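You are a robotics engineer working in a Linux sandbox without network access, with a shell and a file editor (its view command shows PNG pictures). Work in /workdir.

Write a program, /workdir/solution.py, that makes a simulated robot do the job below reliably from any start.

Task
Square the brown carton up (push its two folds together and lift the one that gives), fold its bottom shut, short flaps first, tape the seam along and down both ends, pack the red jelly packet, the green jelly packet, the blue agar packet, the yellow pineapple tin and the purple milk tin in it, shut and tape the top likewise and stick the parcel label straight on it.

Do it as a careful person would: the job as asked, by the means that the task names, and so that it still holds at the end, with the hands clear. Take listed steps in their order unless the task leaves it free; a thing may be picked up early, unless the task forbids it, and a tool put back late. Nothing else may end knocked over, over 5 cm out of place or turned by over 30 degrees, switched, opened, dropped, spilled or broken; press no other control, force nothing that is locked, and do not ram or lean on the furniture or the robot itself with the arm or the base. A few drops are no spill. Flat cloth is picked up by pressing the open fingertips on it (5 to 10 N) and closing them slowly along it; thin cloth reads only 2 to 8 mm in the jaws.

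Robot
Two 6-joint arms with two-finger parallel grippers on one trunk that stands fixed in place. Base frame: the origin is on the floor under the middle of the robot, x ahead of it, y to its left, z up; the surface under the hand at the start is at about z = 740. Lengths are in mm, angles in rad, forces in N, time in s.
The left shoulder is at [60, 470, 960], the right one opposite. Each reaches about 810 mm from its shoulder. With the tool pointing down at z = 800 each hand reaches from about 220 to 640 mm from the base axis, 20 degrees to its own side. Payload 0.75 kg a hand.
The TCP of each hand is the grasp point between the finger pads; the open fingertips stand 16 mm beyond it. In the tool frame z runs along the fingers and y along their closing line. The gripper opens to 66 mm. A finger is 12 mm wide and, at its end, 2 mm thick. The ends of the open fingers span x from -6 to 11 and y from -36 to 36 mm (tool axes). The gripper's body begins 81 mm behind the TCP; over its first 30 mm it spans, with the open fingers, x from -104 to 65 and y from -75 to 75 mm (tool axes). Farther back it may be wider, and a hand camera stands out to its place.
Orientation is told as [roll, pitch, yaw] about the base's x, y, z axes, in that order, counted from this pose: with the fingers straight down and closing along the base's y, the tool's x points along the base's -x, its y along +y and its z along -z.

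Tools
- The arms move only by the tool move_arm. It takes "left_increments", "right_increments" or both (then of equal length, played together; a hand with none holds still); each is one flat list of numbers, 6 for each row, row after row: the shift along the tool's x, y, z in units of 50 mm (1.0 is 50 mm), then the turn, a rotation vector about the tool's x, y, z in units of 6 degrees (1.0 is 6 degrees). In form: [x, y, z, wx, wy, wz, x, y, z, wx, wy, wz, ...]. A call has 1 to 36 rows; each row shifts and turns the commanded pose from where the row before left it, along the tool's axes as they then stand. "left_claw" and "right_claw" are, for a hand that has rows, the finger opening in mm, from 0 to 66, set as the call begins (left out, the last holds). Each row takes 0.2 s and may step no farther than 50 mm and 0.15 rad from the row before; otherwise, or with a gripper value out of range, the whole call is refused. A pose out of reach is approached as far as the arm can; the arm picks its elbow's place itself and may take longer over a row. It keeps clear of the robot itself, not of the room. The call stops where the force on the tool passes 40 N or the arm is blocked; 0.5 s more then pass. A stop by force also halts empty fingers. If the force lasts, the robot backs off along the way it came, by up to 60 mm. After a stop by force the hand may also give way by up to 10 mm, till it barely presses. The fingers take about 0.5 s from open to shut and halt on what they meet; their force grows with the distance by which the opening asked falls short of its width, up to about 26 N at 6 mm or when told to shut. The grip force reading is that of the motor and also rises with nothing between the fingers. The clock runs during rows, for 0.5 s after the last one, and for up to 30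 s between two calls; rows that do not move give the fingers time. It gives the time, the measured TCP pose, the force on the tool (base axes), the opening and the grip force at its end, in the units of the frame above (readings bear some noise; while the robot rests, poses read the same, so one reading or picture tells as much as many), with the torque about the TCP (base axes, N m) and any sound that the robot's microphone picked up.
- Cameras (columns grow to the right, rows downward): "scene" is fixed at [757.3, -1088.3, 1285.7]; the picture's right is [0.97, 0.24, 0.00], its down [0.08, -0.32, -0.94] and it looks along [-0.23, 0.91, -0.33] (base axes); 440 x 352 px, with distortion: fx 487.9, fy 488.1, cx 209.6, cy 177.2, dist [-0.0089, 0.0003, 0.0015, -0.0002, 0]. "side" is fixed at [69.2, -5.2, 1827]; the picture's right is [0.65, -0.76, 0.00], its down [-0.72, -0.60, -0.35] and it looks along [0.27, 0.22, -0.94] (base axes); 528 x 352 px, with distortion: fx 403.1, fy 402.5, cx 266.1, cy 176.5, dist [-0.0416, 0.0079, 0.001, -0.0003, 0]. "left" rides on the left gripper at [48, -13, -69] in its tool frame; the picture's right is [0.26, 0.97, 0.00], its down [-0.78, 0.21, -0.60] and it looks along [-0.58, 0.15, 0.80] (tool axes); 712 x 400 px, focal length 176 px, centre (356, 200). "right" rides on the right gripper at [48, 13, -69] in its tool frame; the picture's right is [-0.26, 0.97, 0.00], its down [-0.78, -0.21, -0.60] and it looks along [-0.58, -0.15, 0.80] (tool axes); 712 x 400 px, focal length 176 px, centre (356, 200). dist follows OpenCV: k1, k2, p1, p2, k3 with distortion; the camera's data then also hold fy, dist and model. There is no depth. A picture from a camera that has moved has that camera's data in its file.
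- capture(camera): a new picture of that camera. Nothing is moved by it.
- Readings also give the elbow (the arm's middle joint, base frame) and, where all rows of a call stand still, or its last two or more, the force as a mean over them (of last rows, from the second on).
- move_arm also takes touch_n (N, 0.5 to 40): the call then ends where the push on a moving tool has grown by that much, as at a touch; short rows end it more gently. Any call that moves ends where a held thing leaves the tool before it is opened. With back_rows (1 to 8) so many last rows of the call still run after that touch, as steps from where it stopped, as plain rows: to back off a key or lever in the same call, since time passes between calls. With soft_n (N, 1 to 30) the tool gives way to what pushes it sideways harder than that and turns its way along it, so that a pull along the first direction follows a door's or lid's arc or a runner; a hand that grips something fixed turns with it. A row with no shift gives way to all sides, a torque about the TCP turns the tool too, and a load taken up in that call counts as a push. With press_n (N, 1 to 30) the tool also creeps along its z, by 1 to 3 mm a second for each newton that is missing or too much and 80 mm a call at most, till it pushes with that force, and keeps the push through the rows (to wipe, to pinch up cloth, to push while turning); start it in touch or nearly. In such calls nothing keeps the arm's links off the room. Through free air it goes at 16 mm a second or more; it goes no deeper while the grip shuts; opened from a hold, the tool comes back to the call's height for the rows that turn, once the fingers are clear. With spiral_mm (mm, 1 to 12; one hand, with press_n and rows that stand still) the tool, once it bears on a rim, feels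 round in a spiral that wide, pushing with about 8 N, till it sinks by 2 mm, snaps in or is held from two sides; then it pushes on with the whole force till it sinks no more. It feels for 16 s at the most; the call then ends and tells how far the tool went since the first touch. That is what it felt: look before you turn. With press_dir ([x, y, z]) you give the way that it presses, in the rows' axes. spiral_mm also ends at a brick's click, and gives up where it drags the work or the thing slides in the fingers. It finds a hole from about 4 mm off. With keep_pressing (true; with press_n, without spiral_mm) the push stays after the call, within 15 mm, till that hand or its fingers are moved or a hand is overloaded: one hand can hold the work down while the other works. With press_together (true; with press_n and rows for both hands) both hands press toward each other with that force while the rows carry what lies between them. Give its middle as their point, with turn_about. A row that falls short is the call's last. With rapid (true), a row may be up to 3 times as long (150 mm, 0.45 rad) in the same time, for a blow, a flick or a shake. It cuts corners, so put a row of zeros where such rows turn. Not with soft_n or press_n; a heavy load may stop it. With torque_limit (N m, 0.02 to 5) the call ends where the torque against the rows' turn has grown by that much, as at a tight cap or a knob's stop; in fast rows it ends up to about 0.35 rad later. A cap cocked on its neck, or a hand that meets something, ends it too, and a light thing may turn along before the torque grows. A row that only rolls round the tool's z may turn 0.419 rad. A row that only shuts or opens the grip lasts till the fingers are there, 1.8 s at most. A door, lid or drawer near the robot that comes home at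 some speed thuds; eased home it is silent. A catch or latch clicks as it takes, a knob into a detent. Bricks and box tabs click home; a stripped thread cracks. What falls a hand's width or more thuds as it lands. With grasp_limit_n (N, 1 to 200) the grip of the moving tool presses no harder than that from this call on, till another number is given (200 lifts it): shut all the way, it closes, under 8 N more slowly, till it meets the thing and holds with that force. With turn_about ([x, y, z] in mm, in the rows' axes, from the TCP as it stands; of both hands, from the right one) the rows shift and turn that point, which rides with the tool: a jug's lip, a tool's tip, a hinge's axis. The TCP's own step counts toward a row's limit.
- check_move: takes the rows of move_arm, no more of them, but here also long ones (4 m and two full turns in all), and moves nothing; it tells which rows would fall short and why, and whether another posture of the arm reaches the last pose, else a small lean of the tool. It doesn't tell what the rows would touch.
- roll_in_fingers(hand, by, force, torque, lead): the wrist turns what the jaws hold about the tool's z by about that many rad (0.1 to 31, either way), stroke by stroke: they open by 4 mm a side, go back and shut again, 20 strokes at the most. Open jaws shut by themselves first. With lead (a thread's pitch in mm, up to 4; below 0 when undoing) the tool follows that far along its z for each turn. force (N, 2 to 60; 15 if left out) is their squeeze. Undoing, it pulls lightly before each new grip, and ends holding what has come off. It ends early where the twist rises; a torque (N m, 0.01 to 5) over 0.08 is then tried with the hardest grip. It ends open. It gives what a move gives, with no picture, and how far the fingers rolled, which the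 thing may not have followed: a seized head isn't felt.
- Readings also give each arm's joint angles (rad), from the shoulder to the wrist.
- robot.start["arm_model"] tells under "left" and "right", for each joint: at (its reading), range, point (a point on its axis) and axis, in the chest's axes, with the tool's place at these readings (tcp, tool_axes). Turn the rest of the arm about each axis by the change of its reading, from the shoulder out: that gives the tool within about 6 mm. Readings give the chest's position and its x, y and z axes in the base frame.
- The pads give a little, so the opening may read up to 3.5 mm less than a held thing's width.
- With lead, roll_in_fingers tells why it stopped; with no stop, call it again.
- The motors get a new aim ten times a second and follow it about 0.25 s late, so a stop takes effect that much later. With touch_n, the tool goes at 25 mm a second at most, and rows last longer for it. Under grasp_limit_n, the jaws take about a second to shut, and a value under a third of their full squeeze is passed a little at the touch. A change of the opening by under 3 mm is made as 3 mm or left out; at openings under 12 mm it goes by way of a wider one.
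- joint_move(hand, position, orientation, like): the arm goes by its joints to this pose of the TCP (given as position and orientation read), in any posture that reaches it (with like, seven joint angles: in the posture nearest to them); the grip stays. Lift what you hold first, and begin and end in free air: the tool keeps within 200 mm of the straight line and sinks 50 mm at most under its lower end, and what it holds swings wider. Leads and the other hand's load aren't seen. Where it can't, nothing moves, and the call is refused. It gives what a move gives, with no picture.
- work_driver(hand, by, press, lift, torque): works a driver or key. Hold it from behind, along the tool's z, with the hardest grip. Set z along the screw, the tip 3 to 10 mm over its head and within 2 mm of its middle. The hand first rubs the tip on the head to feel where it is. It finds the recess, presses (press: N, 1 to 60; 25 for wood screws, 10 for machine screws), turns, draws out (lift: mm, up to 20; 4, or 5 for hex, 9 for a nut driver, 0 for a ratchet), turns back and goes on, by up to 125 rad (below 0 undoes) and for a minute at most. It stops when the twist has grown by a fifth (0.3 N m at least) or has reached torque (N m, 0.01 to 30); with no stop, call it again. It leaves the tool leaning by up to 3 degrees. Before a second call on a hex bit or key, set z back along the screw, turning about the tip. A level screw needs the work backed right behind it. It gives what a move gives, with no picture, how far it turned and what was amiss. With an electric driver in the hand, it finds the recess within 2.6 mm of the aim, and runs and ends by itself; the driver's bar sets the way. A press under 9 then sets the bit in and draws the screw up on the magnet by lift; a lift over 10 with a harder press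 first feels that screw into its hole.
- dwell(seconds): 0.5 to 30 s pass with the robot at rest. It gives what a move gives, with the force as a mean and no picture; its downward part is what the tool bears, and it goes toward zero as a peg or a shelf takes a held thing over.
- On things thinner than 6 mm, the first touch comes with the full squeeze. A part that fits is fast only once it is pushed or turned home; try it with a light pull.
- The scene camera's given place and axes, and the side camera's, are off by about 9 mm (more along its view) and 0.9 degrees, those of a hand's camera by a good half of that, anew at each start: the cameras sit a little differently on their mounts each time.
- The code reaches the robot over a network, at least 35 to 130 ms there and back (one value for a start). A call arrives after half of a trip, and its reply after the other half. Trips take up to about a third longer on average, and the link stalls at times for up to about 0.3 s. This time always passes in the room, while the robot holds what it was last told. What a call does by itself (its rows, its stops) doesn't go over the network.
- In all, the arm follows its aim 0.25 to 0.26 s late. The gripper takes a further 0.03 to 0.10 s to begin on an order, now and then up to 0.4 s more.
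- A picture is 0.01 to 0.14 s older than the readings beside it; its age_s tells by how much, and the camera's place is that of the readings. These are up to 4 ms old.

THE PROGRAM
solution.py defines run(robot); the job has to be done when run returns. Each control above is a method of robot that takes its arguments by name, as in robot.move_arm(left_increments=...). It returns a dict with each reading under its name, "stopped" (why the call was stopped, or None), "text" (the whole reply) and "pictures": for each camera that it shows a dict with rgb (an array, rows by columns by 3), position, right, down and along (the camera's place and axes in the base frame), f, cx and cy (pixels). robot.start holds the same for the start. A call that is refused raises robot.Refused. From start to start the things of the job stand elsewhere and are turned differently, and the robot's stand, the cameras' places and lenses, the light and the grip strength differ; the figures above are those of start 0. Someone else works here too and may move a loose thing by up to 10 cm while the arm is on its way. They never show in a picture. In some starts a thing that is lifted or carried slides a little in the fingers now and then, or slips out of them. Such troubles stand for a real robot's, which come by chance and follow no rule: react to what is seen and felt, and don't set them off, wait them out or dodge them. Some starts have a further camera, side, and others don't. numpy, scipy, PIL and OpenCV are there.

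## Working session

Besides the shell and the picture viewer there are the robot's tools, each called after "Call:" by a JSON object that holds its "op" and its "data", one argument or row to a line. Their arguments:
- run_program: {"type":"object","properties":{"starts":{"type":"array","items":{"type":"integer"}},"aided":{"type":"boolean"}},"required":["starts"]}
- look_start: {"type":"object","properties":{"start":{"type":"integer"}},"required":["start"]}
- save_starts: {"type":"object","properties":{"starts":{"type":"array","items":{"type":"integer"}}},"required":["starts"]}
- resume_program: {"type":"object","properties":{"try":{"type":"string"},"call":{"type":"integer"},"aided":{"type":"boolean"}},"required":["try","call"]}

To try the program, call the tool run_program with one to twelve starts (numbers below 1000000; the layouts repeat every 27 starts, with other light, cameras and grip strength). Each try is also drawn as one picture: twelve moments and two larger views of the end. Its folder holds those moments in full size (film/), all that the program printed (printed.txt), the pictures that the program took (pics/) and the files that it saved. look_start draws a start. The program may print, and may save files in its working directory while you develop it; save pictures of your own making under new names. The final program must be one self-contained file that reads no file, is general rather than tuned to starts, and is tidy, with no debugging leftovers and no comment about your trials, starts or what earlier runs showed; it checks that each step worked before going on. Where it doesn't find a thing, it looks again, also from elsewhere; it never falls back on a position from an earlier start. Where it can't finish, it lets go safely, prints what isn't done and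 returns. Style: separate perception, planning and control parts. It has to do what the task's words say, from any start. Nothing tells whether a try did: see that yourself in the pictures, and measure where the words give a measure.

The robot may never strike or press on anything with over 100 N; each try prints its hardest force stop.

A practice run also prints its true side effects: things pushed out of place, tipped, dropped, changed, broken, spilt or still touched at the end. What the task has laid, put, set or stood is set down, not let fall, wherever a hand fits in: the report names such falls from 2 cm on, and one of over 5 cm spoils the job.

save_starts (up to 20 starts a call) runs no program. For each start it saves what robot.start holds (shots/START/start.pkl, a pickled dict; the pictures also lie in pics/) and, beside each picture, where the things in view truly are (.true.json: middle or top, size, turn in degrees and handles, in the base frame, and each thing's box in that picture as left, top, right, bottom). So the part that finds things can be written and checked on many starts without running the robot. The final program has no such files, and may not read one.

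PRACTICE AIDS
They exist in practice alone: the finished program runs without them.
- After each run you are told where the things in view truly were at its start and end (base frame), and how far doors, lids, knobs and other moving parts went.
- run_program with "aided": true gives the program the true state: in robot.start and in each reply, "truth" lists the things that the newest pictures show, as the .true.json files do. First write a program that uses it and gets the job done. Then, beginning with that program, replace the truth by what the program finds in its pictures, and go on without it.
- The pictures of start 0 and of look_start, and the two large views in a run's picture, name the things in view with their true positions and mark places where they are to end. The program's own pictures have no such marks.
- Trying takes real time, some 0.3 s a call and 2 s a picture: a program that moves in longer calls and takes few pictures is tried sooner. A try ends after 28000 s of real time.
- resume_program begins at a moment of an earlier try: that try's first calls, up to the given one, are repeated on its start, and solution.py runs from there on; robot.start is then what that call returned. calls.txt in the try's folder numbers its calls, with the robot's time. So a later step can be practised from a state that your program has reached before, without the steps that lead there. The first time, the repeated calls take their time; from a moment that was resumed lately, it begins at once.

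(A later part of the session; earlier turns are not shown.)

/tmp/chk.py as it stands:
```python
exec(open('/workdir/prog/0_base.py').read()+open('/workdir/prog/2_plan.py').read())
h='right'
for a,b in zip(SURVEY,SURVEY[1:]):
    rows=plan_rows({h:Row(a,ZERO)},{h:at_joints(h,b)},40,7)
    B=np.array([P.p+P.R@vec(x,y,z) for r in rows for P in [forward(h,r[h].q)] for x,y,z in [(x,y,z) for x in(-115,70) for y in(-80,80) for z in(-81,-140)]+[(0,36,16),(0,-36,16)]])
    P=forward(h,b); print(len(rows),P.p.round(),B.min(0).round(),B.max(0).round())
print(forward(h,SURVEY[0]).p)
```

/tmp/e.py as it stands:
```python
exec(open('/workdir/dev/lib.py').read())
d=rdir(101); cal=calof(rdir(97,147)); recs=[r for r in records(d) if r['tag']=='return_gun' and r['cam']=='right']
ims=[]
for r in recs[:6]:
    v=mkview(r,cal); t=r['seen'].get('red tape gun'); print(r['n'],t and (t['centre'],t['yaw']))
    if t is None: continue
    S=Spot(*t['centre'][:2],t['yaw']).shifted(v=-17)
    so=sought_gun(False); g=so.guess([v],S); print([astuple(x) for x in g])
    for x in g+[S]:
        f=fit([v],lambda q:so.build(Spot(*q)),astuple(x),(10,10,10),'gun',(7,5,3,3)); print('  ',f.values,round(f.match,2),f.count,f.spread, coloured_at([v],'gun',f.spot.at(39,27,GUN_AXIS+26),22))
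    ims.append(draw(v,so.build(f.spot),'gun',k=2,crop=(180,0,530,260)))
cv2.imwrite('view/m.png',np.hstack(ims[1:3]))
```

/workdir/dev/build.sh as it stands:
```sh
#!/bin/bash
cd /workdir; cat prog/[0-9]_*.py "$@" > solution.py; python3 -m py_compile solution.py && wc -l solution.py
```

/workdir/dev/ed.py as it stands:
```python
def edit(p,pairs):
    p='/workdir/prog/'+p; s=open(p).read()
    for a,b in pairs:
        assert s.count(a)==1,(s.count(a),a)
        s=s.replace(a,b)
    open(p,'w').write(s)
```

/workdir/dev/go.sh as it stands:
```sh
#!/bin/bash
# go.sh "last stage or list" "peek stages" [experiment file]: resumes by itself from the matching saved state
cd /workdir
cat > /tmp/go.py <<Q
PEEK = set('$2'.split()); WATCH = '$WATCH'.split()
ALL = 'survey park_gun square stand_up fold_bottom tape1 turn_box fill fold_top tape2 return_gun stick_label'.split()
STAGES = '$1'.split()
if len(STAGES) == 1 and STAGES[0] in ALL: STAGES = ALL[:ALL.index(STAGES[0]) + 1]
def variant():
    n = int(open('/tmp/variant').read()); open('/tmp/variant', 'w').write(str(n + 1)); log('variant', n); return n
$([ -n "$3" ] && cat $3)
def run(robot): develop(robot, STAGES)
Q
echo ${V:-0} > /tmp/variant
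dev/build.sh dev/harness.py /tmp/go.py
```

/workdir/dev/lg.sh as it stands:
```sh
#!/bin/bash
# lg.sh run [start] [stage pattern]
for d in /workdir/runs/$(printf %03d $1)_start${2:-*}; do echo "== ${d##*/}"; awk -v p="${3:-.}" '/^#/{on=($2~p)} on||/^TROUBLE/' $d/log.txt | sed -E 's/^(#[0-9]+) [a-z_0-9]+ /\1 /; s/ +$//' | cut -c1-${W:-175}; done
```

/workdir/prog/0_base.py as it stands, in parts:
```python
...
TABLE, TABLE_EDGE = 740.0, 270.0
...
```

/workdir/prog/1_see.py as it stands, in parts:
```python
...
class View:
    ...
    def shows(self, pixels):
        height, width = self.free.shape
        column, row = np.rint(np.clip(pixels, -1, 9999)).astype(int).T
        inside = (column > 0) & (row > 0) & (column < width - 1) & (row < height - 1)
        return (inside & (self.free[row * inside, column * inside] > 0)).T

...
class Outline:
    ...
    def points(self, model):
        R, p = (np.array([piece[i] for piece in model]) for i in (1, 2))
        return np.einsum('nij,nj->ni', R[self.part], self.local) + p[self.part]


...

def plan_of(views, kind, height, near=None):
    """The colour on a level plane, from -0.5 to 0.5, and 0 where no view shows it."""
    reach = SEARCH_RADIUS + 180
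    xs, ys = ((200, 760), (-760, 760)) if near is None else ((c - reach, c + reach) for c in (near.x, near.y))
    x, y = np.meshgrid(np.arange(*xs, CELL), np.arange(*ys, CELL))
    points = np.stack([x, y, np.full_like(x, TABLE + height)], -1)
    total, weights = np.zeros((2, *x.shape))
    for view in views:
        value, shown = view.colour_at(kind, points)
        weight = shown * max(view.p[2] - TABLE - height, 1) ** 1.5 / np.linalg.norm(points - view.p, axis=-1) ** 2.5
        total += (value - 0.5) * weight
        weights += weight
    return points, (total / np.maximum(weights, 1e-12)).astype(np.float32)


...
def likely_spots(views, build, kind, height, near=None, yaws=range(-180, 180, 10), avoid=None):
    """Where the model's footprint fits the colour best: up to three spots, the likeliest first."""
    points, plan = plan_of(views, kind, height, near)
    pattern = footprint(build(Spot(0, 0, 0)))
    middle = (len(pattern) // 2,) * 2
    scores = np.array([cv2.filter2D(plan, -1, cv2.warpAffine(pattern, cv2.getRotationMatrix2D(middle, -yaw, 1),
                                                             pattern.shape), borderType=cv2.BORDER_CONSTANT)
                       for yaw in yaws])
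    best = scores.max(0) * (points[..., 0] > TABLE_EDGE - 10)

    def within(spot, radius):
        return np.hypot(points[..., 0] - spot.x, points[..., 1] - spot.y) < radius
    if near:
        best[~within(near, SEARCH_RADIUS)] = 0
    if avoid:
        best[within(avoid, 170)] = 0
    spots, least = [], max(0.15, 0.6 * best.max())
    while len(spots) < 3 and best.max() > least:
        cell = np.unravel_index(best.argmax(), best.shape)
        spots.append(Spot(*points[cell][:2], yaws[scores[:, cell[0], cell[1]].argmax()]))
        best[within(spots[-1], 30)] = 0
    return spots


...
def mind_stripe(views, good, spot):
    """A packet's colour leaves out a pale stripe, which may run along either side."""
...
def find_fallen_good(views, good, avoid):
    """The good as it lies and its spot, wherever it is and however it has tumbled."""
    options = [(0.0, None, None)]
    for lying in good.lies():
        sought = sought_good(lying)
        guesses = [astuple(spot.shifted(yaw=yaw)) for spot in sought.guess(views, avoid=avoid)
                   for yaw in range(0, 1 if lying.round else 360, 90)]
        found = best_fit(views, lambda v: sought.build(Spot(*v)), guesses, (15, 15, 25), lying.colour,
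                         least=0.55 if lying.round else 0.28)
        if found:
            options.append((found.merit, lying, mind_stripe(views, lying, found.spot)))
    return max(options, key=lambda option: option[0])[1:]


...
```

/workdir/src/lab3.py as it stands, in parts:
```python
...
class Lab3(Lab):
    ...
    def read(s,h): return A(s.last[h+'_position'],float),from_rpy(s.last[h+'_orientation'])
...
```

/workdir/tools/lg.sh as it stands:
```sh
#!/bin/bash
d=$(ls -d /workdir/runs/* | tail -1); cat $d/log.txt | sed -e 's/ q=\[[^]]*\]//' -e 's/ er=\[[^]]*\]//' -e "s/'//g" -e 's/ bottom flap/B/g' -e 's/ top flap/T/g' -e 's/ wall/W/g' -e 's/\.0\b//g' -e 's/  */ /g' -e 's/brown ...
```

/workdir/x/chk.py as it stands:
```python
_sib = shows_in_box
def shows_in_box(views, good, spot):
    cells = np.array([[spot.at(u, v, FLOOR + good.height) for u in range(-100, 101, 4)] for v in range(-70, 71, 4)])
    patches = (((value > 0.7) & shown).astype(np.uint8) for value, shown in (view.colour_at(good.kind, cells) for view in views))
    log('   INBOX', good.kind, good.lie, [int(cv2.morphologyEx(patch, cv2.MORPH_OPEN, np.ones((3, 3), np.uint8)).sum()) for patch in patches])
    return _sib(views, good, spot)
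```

```bash
cd /workdir && python3 - <<'E'
exec(open('/workdir/dev/ed.py').read())
edit('1_see.py',[('''    """The good as it lies and its spot, wherever it is and however it has tumbled."""
    options = [(0.0, None, None)]
''','''    """The good as it lies and its spot, however it has tumbled; bare metal counts only where no colour shows."""
    options = [(0.0, None, None)]
'''),
("least=0.55 if lying.round else 0.28)\n        if found:\n            options.append((found.merit, lying, mind_stripe(views, lying, found.spot)))",
 "least=0.62 if lying.round else 0.28)\n        if found and on_table(*found.values[:2]):\n            merit = 0.1 if lying.colour == 'metal' else found.merit\n            options.append((merit, lying, mind_stripe(views, lying, found.spot)))"),
("scores.max(0) * (points[..., 0] > TABLE_EDGE - 10)","scores.max(0) * on_table(points[..., 0], points[..., 1])"),
('''def plan_of(views, kind, height, near=None):
''','''def on_table(x, y):
    return (x > TABLE_EDGE - 10) & (np.abs(y) < 700)


def plan_of(views, kind, height, near=None):
''')])
E
python3 x/t5.py | cut -c1-70; grep -n "def gun_park" -A4 prog/2_plan.py; sed -n 156,163p prog/2_plan.py; cat dev/survey.py | head -40
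```

```text
red [316.0, 258.0, 777.0] -102.0 90 -> 3 [ 323  256 -103] | [321 235 2
green [431.0, 231.0, 755.0] -84.0 0 -> 0 [438 230 -83] | [438 230 -83]
blue [403.0, 381.0, 775.0] 56.0 90 -> 3 [ 409  379 -124] | [409 356  6
yellow [263.0, 392.0, 766.0] -166.0 90 -> 2 [ 270  388 -167] | None | 
purple [369.0, -434.0, 764.0] -170.0 90 -> 2 [ 377 -424 -175] | [ 376 
red [329.0, 259.0, 765.0] -100.0 90 -> 2 [ 336  258 -100] | [ 609 -548
green [411.0, 234.0, 755.0] -80.0 0 -> 0 [417 233 -80] | [417 233 -80]
blue [408.0, 384.0, 752.0] -123.0 0 -> 0 [ 415  384 -123] | [ 415  384
yellow [322.0, 401.0, 758.0] -90.0 0 -> 0 [ 329  400 -179] | [ 329  40
purple [372.0, -446.0, 757.0] -90.0 0 -> 0 [ 383 -446 -180] | [ 383 -4
red [329.0, 259.0, 765.0] -100.0 90 -> 2 [ 336  258 -100] | [ 609 -548
green [411.0, 234.0, 755.0] -80.0 0 -> 0 [418 233 -80] | [418 233 -80]
blue [408.0, 384.0, 752.0] -123.0 0 -> 0 [ 415  384 -123] | [ 415  384
yellow [322.0, 401.0, 758.0] -90.0 0 -> 0 [ 329  400 -179] | [ 329  40
purple [372.0, -446.0, 757.0] -90.0 0 -> 0 [ 383 -446 -180] | [ 383 -4
12
sweep 326
red [317.0, 257.0, 777.0] 38.0 90 -> 3 [ 324  256 -104] | [322 249 -16
green [431.0, 231.0, 755.0] -84.0 0 -> 0 [438 230 -83] | [438 230 -83]
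blue [433.0, 390.0, 752.0] -124.0 0 -> 0 [ 439  390 -124] | [ 439  390
yellow [293.0, 390.0, 766.0] -170.0 90 -> 2 [ 300  385 -173] | None | 
purple [401.0, -366.0, 757.0] 116.0 180 -> 1 [ 410 -366   -1] | None |
sweep 351
red [341.0, 268.0, 755.0] -106.0 0 -> 0 [ 348  267 -106] | [362 263  7
green [431.0, 231.0, 755.0] -84.0 0 -> 0 [438 230 -83] | [438 230 -83]
blue [433.0, 390.0, 752.0] -124.0 0 -> 0 [ 440  389 -124] | [450 382  
yellow [293.0, 390.0, 766.0] -170.0 90 -> 2 [ 298  395 -171] | None | 
purple [401.0, -366.0, 757.0] 116.0 180 -> 1 [ 411 -366   -1] | None |
sweep 528
red [466.0, -3.0, 762.0] -55.0 0 -> 2 [471   9 -53] | [473   1 -55] m0
green [405.0, -48.0, 762.0] -52.0 0 -> 2 [409 -39 -50] | [413 -57 -52]
blue [334.0, 54.0, 759.0] -50.0 0 -> None None | [346  50 -62] m0.17 n
yellow [382.0, 106.0, 773.0] -51.0 90 -> 2 [ 387  118 -151] | [ 387   
purple [401.0, -366.0, 757.0] 116.0 180 -> 1 [ 411 -366   -1] | None |
164:def gun_park(goods):
165-    """A place for the gun beyond whatever stands on the right."""
166-    return Spot(485, min(-430, min(spot.y for spot in goods) - 135), 0)
167-
168-
# ---- The tape gun on the table ---------------------------------------------------------

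GUN_WEIGHT, GUN_MIDDLE = 4.0, vec(56, 10, 37)
PAD, PAD_HEIGHT = vec(0, 0, 9), 24.0
END_GRIP, TAPE_GRIP = 90.0, 60.0
GUN_TILT = USUAL_HOLD.tilt


def run(robot):
    R=Spy(robot); cal=Calibration(); arms=Arms(R,cal)
    for h in HANDS: arms.jump(h, SURVEY[0]*(MIRROR if h=='left' else 1))
    R.tag='survey'
    for q in SURVEY:
        arms.move({h:at_joints(h,q) for h in HANDS},step=40,spin=8,hold=1,claw=66)
        for h in HANDS: arms.view(h)
    T=R.truth
    def look(h,c,Q,d,tag):
        R.tag=tag
        try: arms.move({h:Way(c-Q@vec(*d),Q)},step=40,spin=8,hold=1); arms.view(h)
        except Trouble as e: log('skip',tag,e)
    g=T['red tape gun']; c=vec(*g['centre']); S=Spot(c[0],c[1],g['yaw'])
    look('right',c,aim(g['yaw'],0),(30,0,190),'gun')
    look('right',S.at(-90,-17,30),aim(g['yaw'],0),(0,0,100),'gun')
    c=vec(*T['purple milk tin']['centre'])
    look('right',c,aim(-30,0),(45,0,110),'purple'); look('right',c,aim(-30,0),(0,0,70),'purple')
    arms.shift('right',Z*150)
    for n,tilt in (('red jelly packet',28),('green jelly packet',28),('blue agar packet',8),('yellow pineapple tin',8)):
        t=T[n]; c=vec(*t['centre']); Q=aim(-80 if 'tin' in n else t['yaw'],tilt)
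        look('left',c,Q,(30,0,170),n.split()[0]); look('left',c,Q,(0,0,105),n.split()[0]); arms.shift('left',Z*70)
    t=T['parcel label']; c=vec(*t['centre'])
    look('left',c,aim(t['yaw']+90,15),(40,0,120),'label')
```

```bash
cd /workdir && cat x/tumble2.py x/chk.py > x/e.py; V=0 dev/go.sh "again fill fold_top" "" x/e.py
```

```text
2735 solution.py
```

Call:
{"op": "resume_program", "data": {
  "try": "143_start1025",
  "call": 367,
  "aided": true
}}

```text
start 1025: the program ran to its end; ended at 1103 s after 187 calls; force stops 2, the hardest at 52 N; side effects: none; picture: runs/144_start1025/film.png
truly, at the start (base frame, mm): brown carton middle [476.0, 39.0, 742.0], turned -102.0 degrees; red jelly packet middle [330.0, 269.0, 755.0], turned -101.0 degrees; brown carton inside top [437.0, 47.0, 818.0], turned -102.0 degrees; green jelly packet middle [411.0, 234.0, 755.0], turned -80.0 degrees; blue agar packet middle [408.0, 384.0, 752.0], turned -123.0 degrees; yellow pineapple tin middle [322.0, 401.0, 758.0], turned -90.0 degrees; purple milk tin middle [372.0, -446.0, 757.0], turned -90.0 degrees; parcel label middle [550.0, 277.0, 815.0], turned -119.0 degrees; brown carton back bottom flap middle [362.0, -90.0, 751.0], turned to 0.0 degrees (shut 90.0, open 0.0); brown carton front bottom flap middle [394.0, 57.0, 742.0], turned to 0.0 degrees (shut 90.0, open 0.0); brown carton back wall middle [444.0, -108.0, 751.0], turned to 178.0 degrees (shut 90.0, open 0.0); brown carton left bottom flap middle [404.0, 85.0, 748.0], turned to 0.0 degrees (shut 90.0, open 0.0); label feeder middle [572.0, 265.0, 777.0], turned -119.0 degrees; brown carton left wall middle [483.0, 68.0, 748.0], turned to 2.0 degrees (shut 90.0, open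 0.0); brown carton back top flap middle [526.0, -126.0, 751.0], turned to 0.0 degrees (shut 90.0, open 0.0); brown carton front top flap middle [558.0, 21.0, 742.0], turned to 0.0 degrees (shut 90.0, open 0.0)
truly, at the end (base frame, mm): brown carton middle [465.0, 72.0, 787.0], turned -52.0 degrees; red jelly packet middle [470.0, -4.0, 762.0], turned -53.0 degrees; brown carton inside top [404.0, 24.0, 748.0], turned -52.0 degrees; green jelly packet middle [409.0, -51.0, 762.0], turned -56.0 degrees; blue agar packet middle [341.0, 53.0, 759.0], turned -51.0 degrees; yellow pineapple tin middle [394.0, 106.0, 773.0], turned -51.0 degrees; purple milk tin middle [419.0, 38.0, 761.0], turned 84.0 degrees; parcel label middle [550.0, 277.0, 815.0], turned -119.0 degrees; brown carton back top flap middle [372.0, -10.0, 857.0], turned to 51.7 degrees (shut 90.0, open 0.0); brown carton left top flap middle [365.0, 77.0, 830.0], turned to 88.8 degrees (shut 90.0, open 0.0); brown carton front top flap middle [441.0, 53.0, 856.0], turned to 52.9 degrees (shut 90.0, open 0.0); brown carton right top flap middle [448.0, -33.0, 830.0], turned to 88.7 degrees (shut 90.0, open 0.0); brown carton left wall middle [340.0, 105.0, 787.0], turned to 87.4 degrees (shut 90.0, open 0.0); brown carton back wall middle [348.0, -28.0, 787.0], turned to 92.6 degrees (shut 90.0, open 0.0); brown carton right wall middle [472.0, -62.0, 787.0], turned to 87.4 degrees (shut 90.0, open 0.0); brown carton left bottom flap middle [365.0, 77.0, 745.0], turned to 89.8 degrees (shut 90.0, open 0.0)
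truly, parts that move: brown carton back bottom flap turns from 90 (shut) to 0 (open) degrees: 0 at the start, 0 to 90.3 on the way, 90.1 at the end; brown carton front bottom flap turns from 90 (shut) to 0 (open) degrees: 0 at the start, 0 to 90.4 on the way, 90.1 at the end; brown carton back wall turns from 90 (shut) to 0 (open) degrees: 178 at the start, 92.6 to 178 on the way, 92.6 at the end; brown carton left bottom flap turns from 90 (shut) to 0 (open) degrees: 0 at the start, 0 to 95 on the way, 89.8 at the end; brown carton left wall turns from 90 (shut) to 0 (open) degrees: 2 at the start, 2 to 87.4 on the way, 87.4 at the end; brown carton back top flap turns from 90 (shut) to 0 (open) degrees: 0 at the start, -78.9 to 90.3 on the way, 51.7 at the end; brown carton front top flap turns from 90 (shut) to 0 (open) degrees: 0 at the start, -71.4 to 90.5 on the way, 52.9 at the end; brown carton left top flap turns from 90 (shut) to 0 (open) degrees: 0.8 at the start, -72.6 to 117.2 on the way, 88.8 at the end
fill 532; fold_top 554;
```

```bash
cd /workdir && dev/lg.sh 138 1031 square | cut -c1-150 | head -50; dev/build.sh; python3 -m pyflakes solution.py 2>/dev/null | head; awk 'length>120' solution.py | wc -l; cp solution.py x/final_v4.py; python3 dev/dry.py "park_gun square stand_up fold_bottom tape1 turn_box fill fold_top tape2 return_gun stick_label" 2>&1 | tail -5
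```

```text
== 138_start1031
#53 l [445 42 903] e[-1 0 0] F[1 0 4] g66/0 | r [443 -195 901] e[-3 -3 -2] F[1 1 3] g66/0
   fit card [485   0 -91   2] m0.99 n300 s0.4
#56 l [453 59 793] e[3 2 -2] F[0 -1 4] g40/0 | r [444 -199 793] e[-3 -3 -2] F[2 0 3] g40/0
#57 l [453 62 766] e[3 5 1] F[-8 10 17] g40/0 | r [445 -201 768] e[-3 -5 3] F[-11 -10 25] g38/0
#58 l [400 48 766] e[5 6 1] F[7 -3 -1] g40/1 | r [399 -214 770] e[4 -4 5] F[7 1 3] g39/0
#59 l [392 44 803] e[-3 2 -2] F[0 0 -6] g40/0 | r [393 -212 803] e[-2 -2 -2] F[0 1 -6] g40/0
#60 l [393 29 902] e[1 1 0] F[1 0 3] g66/0 | r [391 -207 904] e[-1 -1 2] F[1 1 4] g66/0
   fit card [434 -13 -90   2] m0.99 n304 s0.4
#63 l [436 113 782] e[1 2 -5] F[0 -1 2] g56/0 | r [436 -300 787] e[2 -4 2] F[-6 -1 3] g56/0
#64 l [435 113 756] e[0 3 0] F[-4 5 10] g55/0 | r [434 -300 757] e[0 -4 1] F[-9 -2 9] g56/1
#65 l [428 73 762] e[-7 -10 3] F[-8 8 2] g56/0
#66 l [434 78 760] e[0 0 3] F[0 1 13] g56/0
#67 l [435 76 761] e[0 -6 4] F[4 1 -1] g56/0 | r [433 -300 757] e[0 4 1] F[2 -2 3] g56/0
#68 l [377 68 770] e[-8 -15 10] F[7 -6 -6] g56/0 | r [380 -283 846] e[-5 10 2] F[6 1 -4] g56/0
#69 l [372 64 770] e[-13 -20 10] F[2 -2 -4] g56/0 | r [376 -277 846] e[-9 15 2] F[2 0 -3] g56/0
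#70 l [381 78 764] e[-4 -8 7] F[5 -6 -2] g56/0 | r [382 -206 882] e[-2 4 -1] F[-5 -4 -1] g56/0
#71 l [430 -38 918] e[-35 -31 4] F[-5 5 1] g56/0 | r [446 -157 904] e[-19 32 8] F[-6 -4 0] g56/0
#72 l [463 84 779] e[-2 -1 0] F[8 -6 -5] g56/0 | r [463 -234 895] e[-2 -1 1] F[9 5 -1] g56/0
#73 l [428 48 1015] e[1 0 -2] F[9 -8 1] g66/0 | r [427 -189 1016] e[0 -3 -1] F[8 4 2] g66/0
   fit card [436 -20 -87   2] m1.00 n310 s0.7
#76 l [401 24 903] e[-1 3 0] F[1 -1 3] g66/0 | r [402 -214 904] e[0 -2 1] F[1 -1 3] g66/0
   fit card [436 -21 -86   2] m0.99 n305 s0.4
#79 l [428 106 785] e[0 3 -1] F[1 -2 3] g56/0 | r [450 -305 784] e[-3 -3 -2] F[0 0 4] g56/0
#80 l [428 106 755] e[0 3 -1] F[1 1 7] g56/0 | r [453 -305 757] e[0 -3 1] F[-11 -4 12] g55/0
#81 l [423 67 760] e[-7 -9 2] F[-6 10 2] g56/0
#82 l [430 76 757] e[0 1 0] F[-1 1 13] g56/1
#83 l [427 72 757] e[-2 -4 0] F[6 -1 -4] g56/0 | r [453 -305 757] e[0 4 0] F[-2 -3 4] g56/0
#84 l [376 74 763] e[-2 -5 4] F[7 -3 -8] g56/0 | r [398 -295 845] e[-3 2 1] F[5 -3 -4] g56/0
#85 l [376 73 764] e[-2 -6 4] F[5 4 -9] g56/0 | r [397 -295 846] e[-3 2 2] F[6 -7 -2] g56/0
#86 l [377 72 765] e[-1 -7 6] F[5 4 -8] g56/0 | r [397 -295 846] e[-4 2 1] F[6 -8 -2] g56/0
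#87 l [370 66 767] e[-8 -13 7] F[2 3 -8] g56/0 | r [392 -284 846] e[-9 12 2] F[1 -4 0] g56/0
#88 l [376 80 757] e[-2 -1 0] F[6 -4 -5] g56/0 | r [400 -222 885] e[4 -7 2] F[-5 -9 4] g56/0
#89 l [457 -12 917] e[-8 -5 2] F[-9 20 2] g56/1 | r [462 -183 903] e[-3 7 7] F[-8 -16 5] g56/0
#90 l [463 86 780] e[-2 1 2] F[8 -6 -5] g56/0 | r [464 -233 894] e[-1 0 1] F[10 6 -1] g56/0
#91 l [425 49 1017] e[-2 1 0] F[7 -8 1] g66/0 | r [427 -188 1016] e[0 -2 -1] F[8 4 2] g66/0
   fit card [463 -47 -91  68] m0.92 n268 s0.5
DONE square 93 [464.0, -45.0, 742.0] y-92 t0 sh 68 b:0,-0,0,0 t:?,0,0,0
2585 solution.py
0
('fill', 'l platform') 10 layout 4 line [583, 39, 619, 625]
('fill', 'r reach') 13 layout 0 line [597, 592, 39, 619, 625]
('fold_top', 'hands') 14 layout 0 line [657, 39, 664]
('stick_label', 'l platform') 0 layout 0 line [693, 39, 706]
calls 318 rows 2607
```

Call:
{"op": "run_program", "data": {
  "starts": [1032,1033,1034,1035,1036,1037,1038,1039,1040,1041]
}}

```text
start 1032: the program ran to its end; ended at 398 s after 151 calls; force stops 2, the hardest at 41 N; side effects: none; picture: runs/145_start1032/film.png
truly, at the start (base frame, mm): brown carton middle [436.0, 23.0, 742.0], turned -77.0 degrees; red jelly packet middle [348.0, 277.0, 755.0], turned -92.0 degrees; brown carton inside top [397.0, 14.0, 818.0], turned -77.0 degrees; green jelly packet middle [415.0, 260.0, 755.0], turned -90.0 degrees; blue agar packet middle [434.0, 402.0, 752.0], turned -75.0 degrees; yellow pineapple tin middle [314.0, 392.0, 758.0], turned -85.0 degrees; purple milk tin middle [379.0, -428.0, 757.0], turned -95.0 degrees; parcel label middle [555.0, 304.0, 815.0], turned -66.0 degrees; label feeder middle [579.0, 314.0, 777.0], turned -66.0 degrees; brown carton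 left bottom flap middle [351.0, 34.0, 748.0], turned to 0.0 degrees (shut 90.0, open 0.0); brown carton front bottom flap middle [354.0, 4.0, 742.0], turned to 0.0 degrees (shut 90.0, open 0.0); brown carton left wall middle [429.0, 52.0, 748.0], turned to 2.0 degrees (shut 90.0, open 0.0); brown carton back bottom flap middle [387.0, -142.0, 751.0], turned to 0.0 degrees (shut 90.0, open 0.0); brown carton left top flap middle [507.0, 70.0, 748.0], turned to 0.0 degrees (shut 90.0, open 0.0); brown carton right bottom flap middle [398.0, -171.0, 744.0], turned to -0.0 degrees (shut 90.0, open 0.0); brown carton back wall middle [469.0, -124.0, 751.0], turned to 178.0 degrees (shut 90.0, open 0.0)
truly, at the end (base frame, mm): brown carton middle [397.0, -83.0, 861.0], turned -18.0 degrees; red jelly packet middle [348.0, 277.0, 755.0], turned -92.0 degrees; brown carton inside top [420.0, -10.0, 901.0], turned -18.0 degrees; green jelly packet middle [415.0, 260.0, 755.0], turned -90.0 degrees; blue agar packet middle [434.0, 402.0, 752.0], turned -75.0 degrees; yellow pineapple tin middle [314.0, 392.0, 758.0], turned -85.0 degrees; purple milk tin middle [379.0, -428.0, 757.0], turned -95.0 degrees; parcel label middle [555.0, 304.0, 815.0], turned -66.0 degrees; brown carton front bottom flap middle [397.0, -82.0, 945.0], turned to 1.1 degrees (shut 90.0, open 0.0); label feeder middle [579.0, 314.0, 777.0], turned -66.0 degrees; red tape gun middle [467.0, -542.0, 767.0], turned -179.0 degrees; brown carton back bottom flap middle [449.0, 60.0, 945.0], turned to 1.5 degrees (shut 90.0, open 0.0); brown carton back wall middle [450.0, 61.0, 861.0], turned to 92.2 degrees (shut 90.0, open 0.0); brown carton right bottom flap middle [493.0, -33.0, 920.0], turned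 to 63.0 degrees (shut 90.0, open 0.0); brown carton left bottom flap middle [357.0, 9.0, 899.0], turned to 96.3 degrees (shut 90.0, open 0.0); brown carton right wall middle [525.0, -44.0, 861.0], turned to 87.8 degrees (shut 90.0, open 0.0)
truly, parts that move: brown carton left bottom flap turns from 90 (shut) to 0 (open) degrees: 0 at the start, -1.9 to 172 on the way, 96.3 at the end; brown carton front bottom flap turns from 90 (shut) to 0 (open) degrees: 0 at the start, -1.5 to 7.5 on the way, 1.1 at the end; brown carton left wall turns from 90 (shut) to 0 (open) degrees: 2 at the start, 2 to 135 on the way, 87.8 at the end; brown carton back bottom flap turns from 90 (shut) to 0 (open) degrees: 0 at the start, -1.5 to 8.1 on the way, 1.5 at the end; brown carton left top flap turns from 90 (shut) to 0 (open) degrees: 0 at the start, -0.4 to 0.1 on the way, -0.4 at the end; brown carton right bottom flap turns from 90 (shut) to 0 (open) degrees: -0 at the start, -2.2 to 118.4 on the way, 63 at the end; brown carton back wall turns from 90 (shut) to 0 (open) degrees: 178 at the start, 45 to 178 on the way, 92.2 at the end; brown carton back top flap turns from 90 (shut) to 0 (open) degrees: 0 at the start, 0 to 18.8 on the way, 5.3 at the end
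Could not fold its bottom shut: the long flaps do not fold.
Not done: fold its bottom shut; tape the bottom; turn the box over; pack the goods; fold the top shut; tape the top; put the tape gun back; stick the label on.

start 1033: the program ran to its end; ended at 387 s after 151 calls; force stops 2, the hardest at 40 N; side effects: none; picture: runs/145_start1033/film.png
truly, at the start (base frame, mm): brown carton middle [440.0, -13.0, 742.0], turned -96.0 degrees; red jelly packet middle [299.0, 198.0, 755.0], turned -99.0 degrees; brown carton inside top [401.0, -9.0, 818.0], turned -96.0 degrees; green jelly packet middle [414.0, 221.0, 755.0], turned -92.0 degrees; blue agar packet middle [407.0, 323.0, 752.0], turned -88.0 degrees; yellow pineapple tin middle [320.0, 332.0, 758.0], turned -97.0 degrees; purple milk tin middle [369.0, -496.0, 757.0], turned -90.0 degrees; parcel label middle [583.0, 287.0, 815.0], turned -105.0 degrees; brown carton back bottom flap middle [341.0, -153.0, 751.0], turned to 0.0 degrees (shut 90.0, open 0.0); brown carton front bottom flap middle [357.0, -4.0, 742.0], turned to 0.0 degrees (shut 90.0, open 0.0); brown carton left bottom flap middle [364.0, 26.0, 748.0], turned to 0.0 degrees (shut 90.0, open 0.0); brown carton right bottom flap middle [342.0, -183.0, 744.0], turned to -0.0 degrees (shut 90.0, open 0.0); brown carton back wall middle [425.0, -162.0, 751.0], turned to 178.0 degrees (shut 90.0, open 0.0); brown carton left wall middle [444.0, 17.0, 748.0], turned to 2.0 degrees (shut 90.0, open 0.0); brown carton right wall middle [421.0, -192.0, 744.0], turned to 2.0 degrees (shut 90.0, open 0.0); label feeder middle [608.0, 280.0, 777.0], turned -105.0 degrees
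truly, at the end (base frame, mm): brown carton middle [384.0, -77.0, 861.0], turned -25.0 degrees; red jelly packet middle [299.0, 198.0, 755.0], turned -99.0 degrees; brown carton inside top [416.0, -8.0, 901.0], turned -25.0 degrees; green jelly packet middle [414.0, 221.0, 755.0], turned -92.0 degrees; blue agar packet middle [407.0, 323.0, 752.0], turned -88.0 degrees; yellow pineapple tin middle [320.0, 332.0, 758.0], turned -97.0 degrees; purple milk tin middle [369.0, -496.0, 757.0], turned -90.0 degrees; parcel label middle [583.0, 287.0, 815.0], turned -105.0 degrees; brown carton front bottom flap middle [384.0, -77.0, 945.0], turned to 0.8 degrees (shut 90.0, open 0.0); brown carton back bottom flap middle [453.0, 59.0, 945.0], turned to 1.5 degrees (shut 90.0, open 0.0); label feeder middle [608.0, 280.0, 777.0], turned -105.0 degrees; brown carton right bottom flap middle [484.0, -38.0, 918.0], turned to 67.7 degrees (shut 90.0, open 0.0); red tape gun middle [467.0, -614.0, 767.0], turned 180.0 degrees; brown carton back wall middle [453.0, 60.0, 861.0], turned to 92.2 degrees (shut 90.0, open 0.0); brown carton right wall middle [516.0, -54.0, 861.0], turned to 87.8 degrees (shut 90.0, open 0.0); brown carton left bottom flap middle [355.0, 19.0, 896.0], turned to 100.1 degrees (shut 90.0, open 0.0)
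truly, parts that move: brown carton back bottom flap turns from 90 (shut) to 0 (open) degrees: 0 at the start, -1.5 to 9.6 on the way, 1.5 at the end; brown carton front bottom flap turns from 90 (shut) to 0 (open) degrees: 0 at the start, -0.5 to 6.5 on the way, 0.8 at the end; brown carton left bottom flap turns from 90 (shut) to 0 (open) degrees: 0 at the start, -1.1 to 172 on the way, 100.1 at the end; brown carton right bottom flap turns from 90 (shut) to 0 (open) degrees: -0 at the start, -1.1 to 125.9 on the way, 67.7 at the end; brown carton back wall turns from 90 (shut) to 0 (open) degrees: 178 at the start, 45 to 178 on the way, 92.2 at the end; brown carton left wall turns from 90 (shut) to 0 (open) degrees: 2 at the start, 2 to 135 on the way, 87.8 at the end; brown carton right wall turns from 90 (shut) to 0 (open) degrees: 2 at the start, 2 to 135 on the way, 87.8 at the end; brown carton right top flap turns from 90 (shut) to 0 (open) degrees: -0 at the start, -0 to 1.1 on the way, 1.1 at the end
Could not fold its bottom shut: the long flaps do not fold.
Not done: fold its bottom shut; tape the bottom; turn the box over; pack the goods; fold the top shut; tape the top; put the tape gun back; stick the label on.

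start 1034: the program ran to its end; ended at 977 s after 423 calls; force stops 0; side effects: none; picture: runs/145_start1034/film.png
truly, at the start (base frame, mm): brown carton middle [447.0, 39.0, 742.0], turned -85.0 degrees; red jelly packet middle [330.0, 239.0, 755.0], turned -96.0 degrees; brown carton inside top [408.0, 35.0, 818.0], turned -85.0 degrees; green jelly packet middle [412.0, 267.0, 755.0], turned -89.0 degrees; blue agar packet middle [386.0, 404.0, 752.0], turned -104.0 degrees; yellow pineapple tin middle [304.0, 352.0, 758.0], turned -98.0 degrees; purple milk tin middle [383.0, -430.0, 757.0], turned -99.0 degrees; parcel label middle [529.0, 260.0, 815.0], turned -71.0 degrees; brown carton front bottom flap middle [364.0, 31.0, 742.0], turned to 0.0 degrees (shut 90.0, open 0.0); brown carton left bottom flap middle [365.0, 62.0, 748.0], turned to 0.0 degrees (shut 90.0, open 0.0); brown carton back bottom flap middle [377.0, -118.0, 751.0], turned to 0.0 degrees (shut 90.0, open 0.0); brown carton right bottom flap middle [383.0, -148.0, 744.0], turned to -0.0 degrees (shut 90.0, open 0.0); brown carton left wall middle [444.0, 69.0, 748.0], turned to 2.0 degrees (shut 90.0, open 0.0); label feeder middle [554.0, 268.0, 777.0], turned -71.0 degrees; brown carton back wall middle [460.0, -111.0, 751.0], turned to 178.0 degrees (shut 90.0, open 0.0); brown carton right wall middle [463.0, -141.0, 744.0], turned to 2.0 degrees (shut 90.0, open 0.0)
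truly, at the end (base frame, mm): red jelly packet middle [457.0, -2.0, 762.0], turned -50.0 degrees; brown carton inside top [392.0, 20.0, 748.0], turned -51.0 degrees; green jelly packet middle [394.0, -35.0, 762.0], turned -44.0 degrees; blue agar packet middle [329.0, 49.0, 759.0], turned -49.0 degrees; yellow pineapple tin middle [379.0, 95.0, 765.0], turned -72.0 degrees; purple milk tin middle [405.0, 36.0, 760.0], turned -94.0 degrees; parcel label middle [373.0, 0.0, 835.0], turned -140.0 degrees; red tape gun middle [446.0, -319.0, 769.0], turned 10.0 degrees; label feeder middle [554.0, 268.0, 777.0], turned -71.0 degrees; brown carton left top flap middle [352.0, 72.0, 829.0], turned to 90.0 degrees (shut 90.0, open 0.0); brown carton left wall middle [326.0, 100.0, 787.0], turned to 87.4 degrees (shut 90.0, open 0.0); brown carton front top flap middle [422.0, 45.0, 833.0], turned to 90.3 degrees (shut 90.0, open 0.0); brown carton right top flap middle [437.0, -36.0, 829.0], turned to 90.0 degrees (shut 90.0, open 0.0); brown carton right wall middle [462.0, -65.0, 787.0], turned to 87.4 degrees (shut 90.0, open 0.0); brown carton back top flap middle [367.0, -9.0, 833.0], turned to 90.3 degrees (shut 90.0, open 0.0); brown carton left bottom flap middle [352.0, 72.0, 745.0], turned to 89.7 degrees (shut 90.0, open 0.0)
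truly, parts that move: brown carton front bottom flap turns from 90 (shut) to 0 (open) degrees: 0 at the start, -0.5 to 90.5 on the way, 90 at the end; brown carton left bottom flap turns from 90 (shut) to 0 (open) degrees: 0 at the start, -0.9 to 172 on the way, 89.7 at the end; brown carton back bottom flap turns from 90 (shut) to 0 (open) degrees: 0 at the start, -0.8 to 90.6 on the way, 90 at the end; brown carton right bottom flap turns from 90 (shut) to 0 (open) degrees: -0 at the start, -0.9 to 172 on the way, 89.7 at the end; brown carton left wall turns from 90 (shut) to 0 (open) degrees: 2 at the start, 2 to 135 on the way, 87.4 at the end; brown carton back wall turns from 90 (shut) to 0 (open) degrees: 178 at the start, 45 to 178 on the way, 92.6 at the end; brown carton right wall turns from 90 (shut) to 0 (open) degrees: 2 at the start, 2 to 135 on the way, 87.4 at the end; brown carton left top flap turns from 90 (shut) to 0 (open) degrees: 0 at the start, -72.9 to 117.8 on the way, 90 at the end
The box is packed, taped and labelled.

start 1035: the program ran to its end; ended at 871 s after 360 calls; force stops 0; side effects: none; picture: runs/145_start1035/film.png
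truly, at the start (base frame, mm): brown carton middle [444.0, 38.0, 742.0], turned -95.0 degrees; red jelly packet middle [331.0, 286.0, 755.0], turned -94.0 degrees; brown carton inside top [404.0, 41.0, 818.0], turned -95.0 degrees; green jelly packet middle [411.0, 271.0, 755.0], turned -94.0 degrees; blue agar packet middle [436.0, 370.0, 752.0], turned -93.0 degrees; yellow pineapple tin middle [321.0, 373.0, 758.0], turned -80.0 degrees; purple milk tin middle [376.0, -450.0, 757.0], turned -90.0 degrees; parcel label middle [526.0, 297.0, 815.0], turned -101.0 degrees; brown carton back bottom flap middle [348.0, -105.0, 751.0], turned to 0.0 degrees (shut 90.0, open 0.0); brown carton back wall middle [432.0, -112.0, 751.0], turned to 178.0 degrees (shut 90.0, open 0.0); brown carton front bottom flap middle [360.0, 44.0, 742.0], turned to 0.0 degrees (shut 90.0, open 0.0); brown carton left bottom flap middle [367.0, 74.0, 748.0], turned to 0.0 degrees (shut 90.0, open 0.0); brown carton back top flap middle [516.0, -118.0, 751.0], turned to 0.0 degrees (shut 90.0, open 0.0); brown carton left wall middle [446.0, 68.0, 748.0], turned to 2.0 degrees (shut 90.0, open 0.0); label feeder middle [552.0, 292.0, 777.0], turned -101.0 degrees; brown carton front top flap middle [528.0, 31.0, 742.0], turned to 0.0 degrees (shut 90.0, open 0.0)
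truly, at the end (base frame, mm): brown carton middle [448.0, 80.0, 787.0], turned -49.0 degrees; red jelly packet middle [457.0, 6.0, 762.0], turned -50.0 degrees; brown carton inside top [390.0, 29.0, 748.0], turned -49.0 degrees; green jelly packet middle [402.0, -47.0, 762.0], turned -51.0 degrees; blue agar packet middle [330.0, 53.0, 759.0], turned -51.0 degrees; yellow pineapple tin middle [374.0, 102.0, 765.0], turned -50.0 degrees; purple milk tin middle [400.0, 45.0, 762.0], turned -77.0 degrees; parcel label middle [373.0, 10.0, 835.0], turned -138.0 degrees; red tape gun middle [447.0, -319.0, 769.0], turned 9.0 degrees; label feeder middle [552.0, 292.0, 777.0], turned -101.0 degrees; brown carton left top flap middle [348.0, 80.0, 829.0], turned to 90.0 degrees (shut 90.0, open 0.0); brown carton left wall middle [322.0, 107.0, 787.0], turned to 87.4 degrees (shut 90.0, open 0.0); brown carton front top flap middle [419.0, 55.0, 833.0], turned to 90.3 degrees (shut 90.0, open 0.0); brown carton right top flap middle [436.0, -26.0, 829.0], turned to 90.0 degrees (shut 90.0, open 0.0); brown carton right wall middle [463.0, -54.0, 787.0], turned to 87.4 degrees (shut 90.0, open 0.0); brown carton back top flap middle [365.0, -1.0, 833.0], turned to 90.3 degrees (shut 90.0, open 0.0)
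truly, parts that move: brown carton back bottom flap turns from 90 (shut) to 0 (open) degrees: 0 at the start, -1.5 to 90.5 on the way, 90 at the end; brown carton back wall turns from 90 (shut) to 0 (open) degrees: 178 at the start, 45 to 178 on the way, 92.6 at the end; brown carton front bottom flap turns from 90 (shut) to 0 (open) degrees: 0 at the start, -1.4 to 90.6 on the way, 90.1 at the end; brown carton left bottom flap turns from 90 (shut) to 0 (open) degrees: 0 at the start, -1 to 172 on the way, 89.7 at the end; brown carton back top flap turns from 90 (shut) to 0 (open) degrees: 0 at the start, -79.8 to 90.3 on the way, 90.3 at the end; brown carton left wall turns from 90 (shut) to 0 (open) degrees: 2 at the start, 2 to 135 on the way, 87.4 at the end; brown carton front top flap turns from 90 (shut) to 0 (open) degrees: 0 at the start, -73.2 to 90.5 on the way, 90.3 at the end; brown carton left top flap turns from 90 (shut) to 0 (open) degrees: 0 at the start, -73.8 to 117.3 on the way, 90 at the end
The box is packed, taped and labelled.

start 1036: the program ran to its end; ended at 1010 s after 455 calls; force stops 0; side effects: none; picture: runs/145_start1036/film.png
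truly, at the start (base frame, mm): red jelly packet middle [349.0, 211.0, 755.0], turned -87.0 degrees; brown carton inside top [479.0, -31.0, 818.0], turned -87.0 degrees; green jelly packet middle [462.0, 190.0, 755.0], turned -93.0 degrees; blue agar packet middle [470.0, 316.0, 752.0], turned -99.0 degrees; yellow pineapple tin middle [366.0, 337.0, 758.0], turned -106.0 degrees; purple milk tin middle [429.0, -482.0, 757.0], turned -90.0 degrees; parcel label middle [574.0, 285.0, 815.0], turned -112.0 degrees; brown carton front bottom flap middle [435.0, -33.0, 742.0], turned to 0.0 degrees (shut 90.0, open 0.0); brown carton left bottom flap middle [437.0, -3.0, 748.0], turned to 0.0 degrees (shut 90.0, open 0.0); brown carton back bottom flap middle [442.0, -183.0, 751.0], turned to 0.0 degrees (shut 90.0, open 0.0); brown carton right bottom flap middle [448.0, -213.0, 744.0], turned to -0.0 degrees (shut 90.0, open 0.0); brown carton left wall middle [517.0, 1.0, 748.0], turned to 2.0 degrees (shut 90.0, open 0.0); brown carton back wall middle [526.0, -179.0, 751.0], turned to 178.0 degrees (shut 90.0, open 0.0); label feeder middle [598.0, 276.0, 777.0], turned -112.0 degrees; brown carton right wall middle [528.0, -209.0, 744.0], turned to 2.0 degrees (shut 90.0, open 0.0); brown carton left top flap middle [597.0, 5.0, 748.0], turned to 0.0 degrees (shut 90.0, open 0.0)
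truly, at the end (base frame, mm): brown carton middle [456.0, 69.0, 787.0], turned -53.0 degrees; red jelly packet middle [457.0, -3.0, 762.0], turned -53.0 degrees; green jelly packet middle [405.0, -52.0, 762.0], turned -57.0 degrees; blue agar packet middle [331.0, 51.0, 759.0], turned -54.0 degrees; yellow pineapple tin middle [387.0, 97.0, 765.0], turned -79.0 degrees; purple milk tin middle [406.0, 38.0, 762.0], turned -82.0 degrees; parcel label middle [373.0, 2.0, 835.0], turned -143.0 degrees; red tape gun middle [497.0, -367.0, 769.0], turned 10.0 degrees; label feeder middle [598.0, 276.0, 777.0], turned -112.0 degrees; brown carton left top flap middle [357.0, 76.0, 829.0], turned to 90.0 degrees (shut 90.0, open 0.0); brown carton left wall middle [332.0, 106.0, 787.0], turned to 87.4 degrees (shut 90.0, open 0.0); brown carton front top flap middle [425.0, 46.0, 833.0], turned to 90.3 degrees (shut 90.0, open 0.0); brown carton right top flap middle [437.0, -36.0, 829.0], turned to 90.0 degrees (shut 90.0, open 0.0); brown carton right wall middle [461.0, -65.0, 787.0], turned to 87.4 degrees (shut 90.0, open 0.0); brown carton left bottom flap middle [357.0, 76.0, 745.0], turned to 89.7 degrees (shut 90.0, open 0.0); brown carton back top flap middle [368.0, -6.0, 833.0], turned to 90.3 degrees (shut 90.0, open 0.0)
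truly, parts that move: brown carton front bottom flap turns from 90 (shut) to 0 (open) degrees: 0 at the start, -1.4 to 90.5 on the way, 90.1 at the end; brown carton left bottom flap turns from 90 (shut) to 0 (open) degrees: 0 at the start, -1.4 to 172 on the way, 89.7 at the end; brown carton back bottom flap turns from 90 (shut) to 0 (open) degrees: 0 at the start, -1.5 to 90.5 on the way, 90 at the end; brown carton right bottom flap turns from 90 (shut) to 0 (open) degrees: -0 at the start, -2.5 to 172 on the way, 89.7 at the end; brown carton left wall turns from 90 (shut) to 0 (open) degrees: 2 at the start, 2 to 135 on the way, 87.4 at the end; brown carton back wall turns from 90 (shut) to 0 (open) degrees: 178 at the start, 45 to 178 on the way, 92.6 at the end; brown carton right wall turns from 90 (shut) to 0 (open) degrees: 2 at the start, 2 to 135 on the way, 87.4 at the end; brown carton left top flap turns from 90 (shut) to 0 (open) degrees: 0 at the start, -72.9 to 115.8 on the way, 90 at the end
The box is packed, taped and labelled.

start 1037: the program ran to its end; ended at 904 s after 367 calls; force stops 0; side effects: none; picture: runs/145_start1037/film.png
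truly, at the start (base frame, mm): brown carton middle [468.0, 183.0, 742.0], turned -89.0 degrees; red jelly packet middle [332.0, 435.0, 755.0], turned -93.0 degrees; brown carton inside top [428.0, 182.0, 818.0], turned -89.0 degrees; green jelly packet middle [410.0, 397.0, 755.0], turned -83.0 degrees; blue agar packet middle [423.0, 553.0, 752.0], turned -107.0 degrees; yellow pineapple tin middle [318.0, 554.0, 758.0], turned -92.0 degrees; purple milk tin middle [383.0, -297.0, 757.0], turned -110.0 degrees; parcel label middle [529.0, 473.0, 815.0], turned -103.0 degrees; brown carton back bottom flap middle [386.0, 32.0, 751.0], turned to 0.0 degrees (shut 90.0, open 0.0); brown carton right bottom flap middle [390.0, 2.0, 744.0], turned to -0.0 degrees (shut 90.0, open 0.0); brown carton back wall middle [470.0, 33.0, 751.0], turned to 178.0 degrees (shut 90.0, open 0.0); brown carton front bottom flap middle [384.0, 181.0, 742.0], turned to 0.0 degrees (shut 90.0, open 0.0); brown carton left bottom flap middle [387.0, 212.0, 748.0], turned to 0.0 degrees (shut 90.0, open 0.0); red tape gun middle [460.0, -165.0, 769.0], turned 10.0 degrees; brown carton back top flap middle [554.0, 34.0, 751.0], turned to 0.0 degrees (shut 90.0, open 0.0); brown carton left wall middle [467.0, 213.0, 748.0], turned to 2.0 degrees (shut 90.0, open 0.0)
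truly, at the end (base frame, mm): brown carton middle [461.0, 52.0, 787.0], turned -53.0 degrees; red jelly packet middle [466.0, -21.0, 762.0], turned -54.0 degrees; brown carton inside top [400.0, 5.0, 748.0], turned -53.0 degrees; green jelly packet middle [410.0, -67.0, 762.0], turned -56.0 degrees; blue agar packet middle [341.0, 32.0, 759.0], turned -53.0 degrees; yellow pineapple tin middle [393.0, 80.0, 765.0], turned -68.0 degrees; purple milk tin middle [412.0, 19.0, 762.0], turned -103.0 degrees; parcel label middle [378.0, -17.0, 835.0], turned -143.0 degrees; label feeder middle [554.0, 467.0, 777.0], turned -103.0 degrees; red tape gun middle [448.0, -180.0, 769.0], turned 9.0 degrees; brown carton right top flap middle [442.0, -53.0, 829.0], turned to 90.0 degrees (shut 90.0, open 0.0); brown carton left top flap middle [361.0, 58.0, 829.0], turned to 90.0 degrees (shut 90.0, open 0.0); brown carton right wall middle [466.0, -83.0, 787.0], turned to 87.4 degrees (shut 90.0, open 0.0); brown carton left wall middle [337.0, 88.0, 787.0], turned to 87.4 degrees (shut 90.0, open 0.0); brown carton front top flap middle [430.0, 28.0, 833.0], turned to 90.3 degrees (shut 90.0, open 0.0); brown carton back top flap middle [373.0, -23.0, 833.0], turned to 90.3 degrees (shut 90.0, open 0.0)
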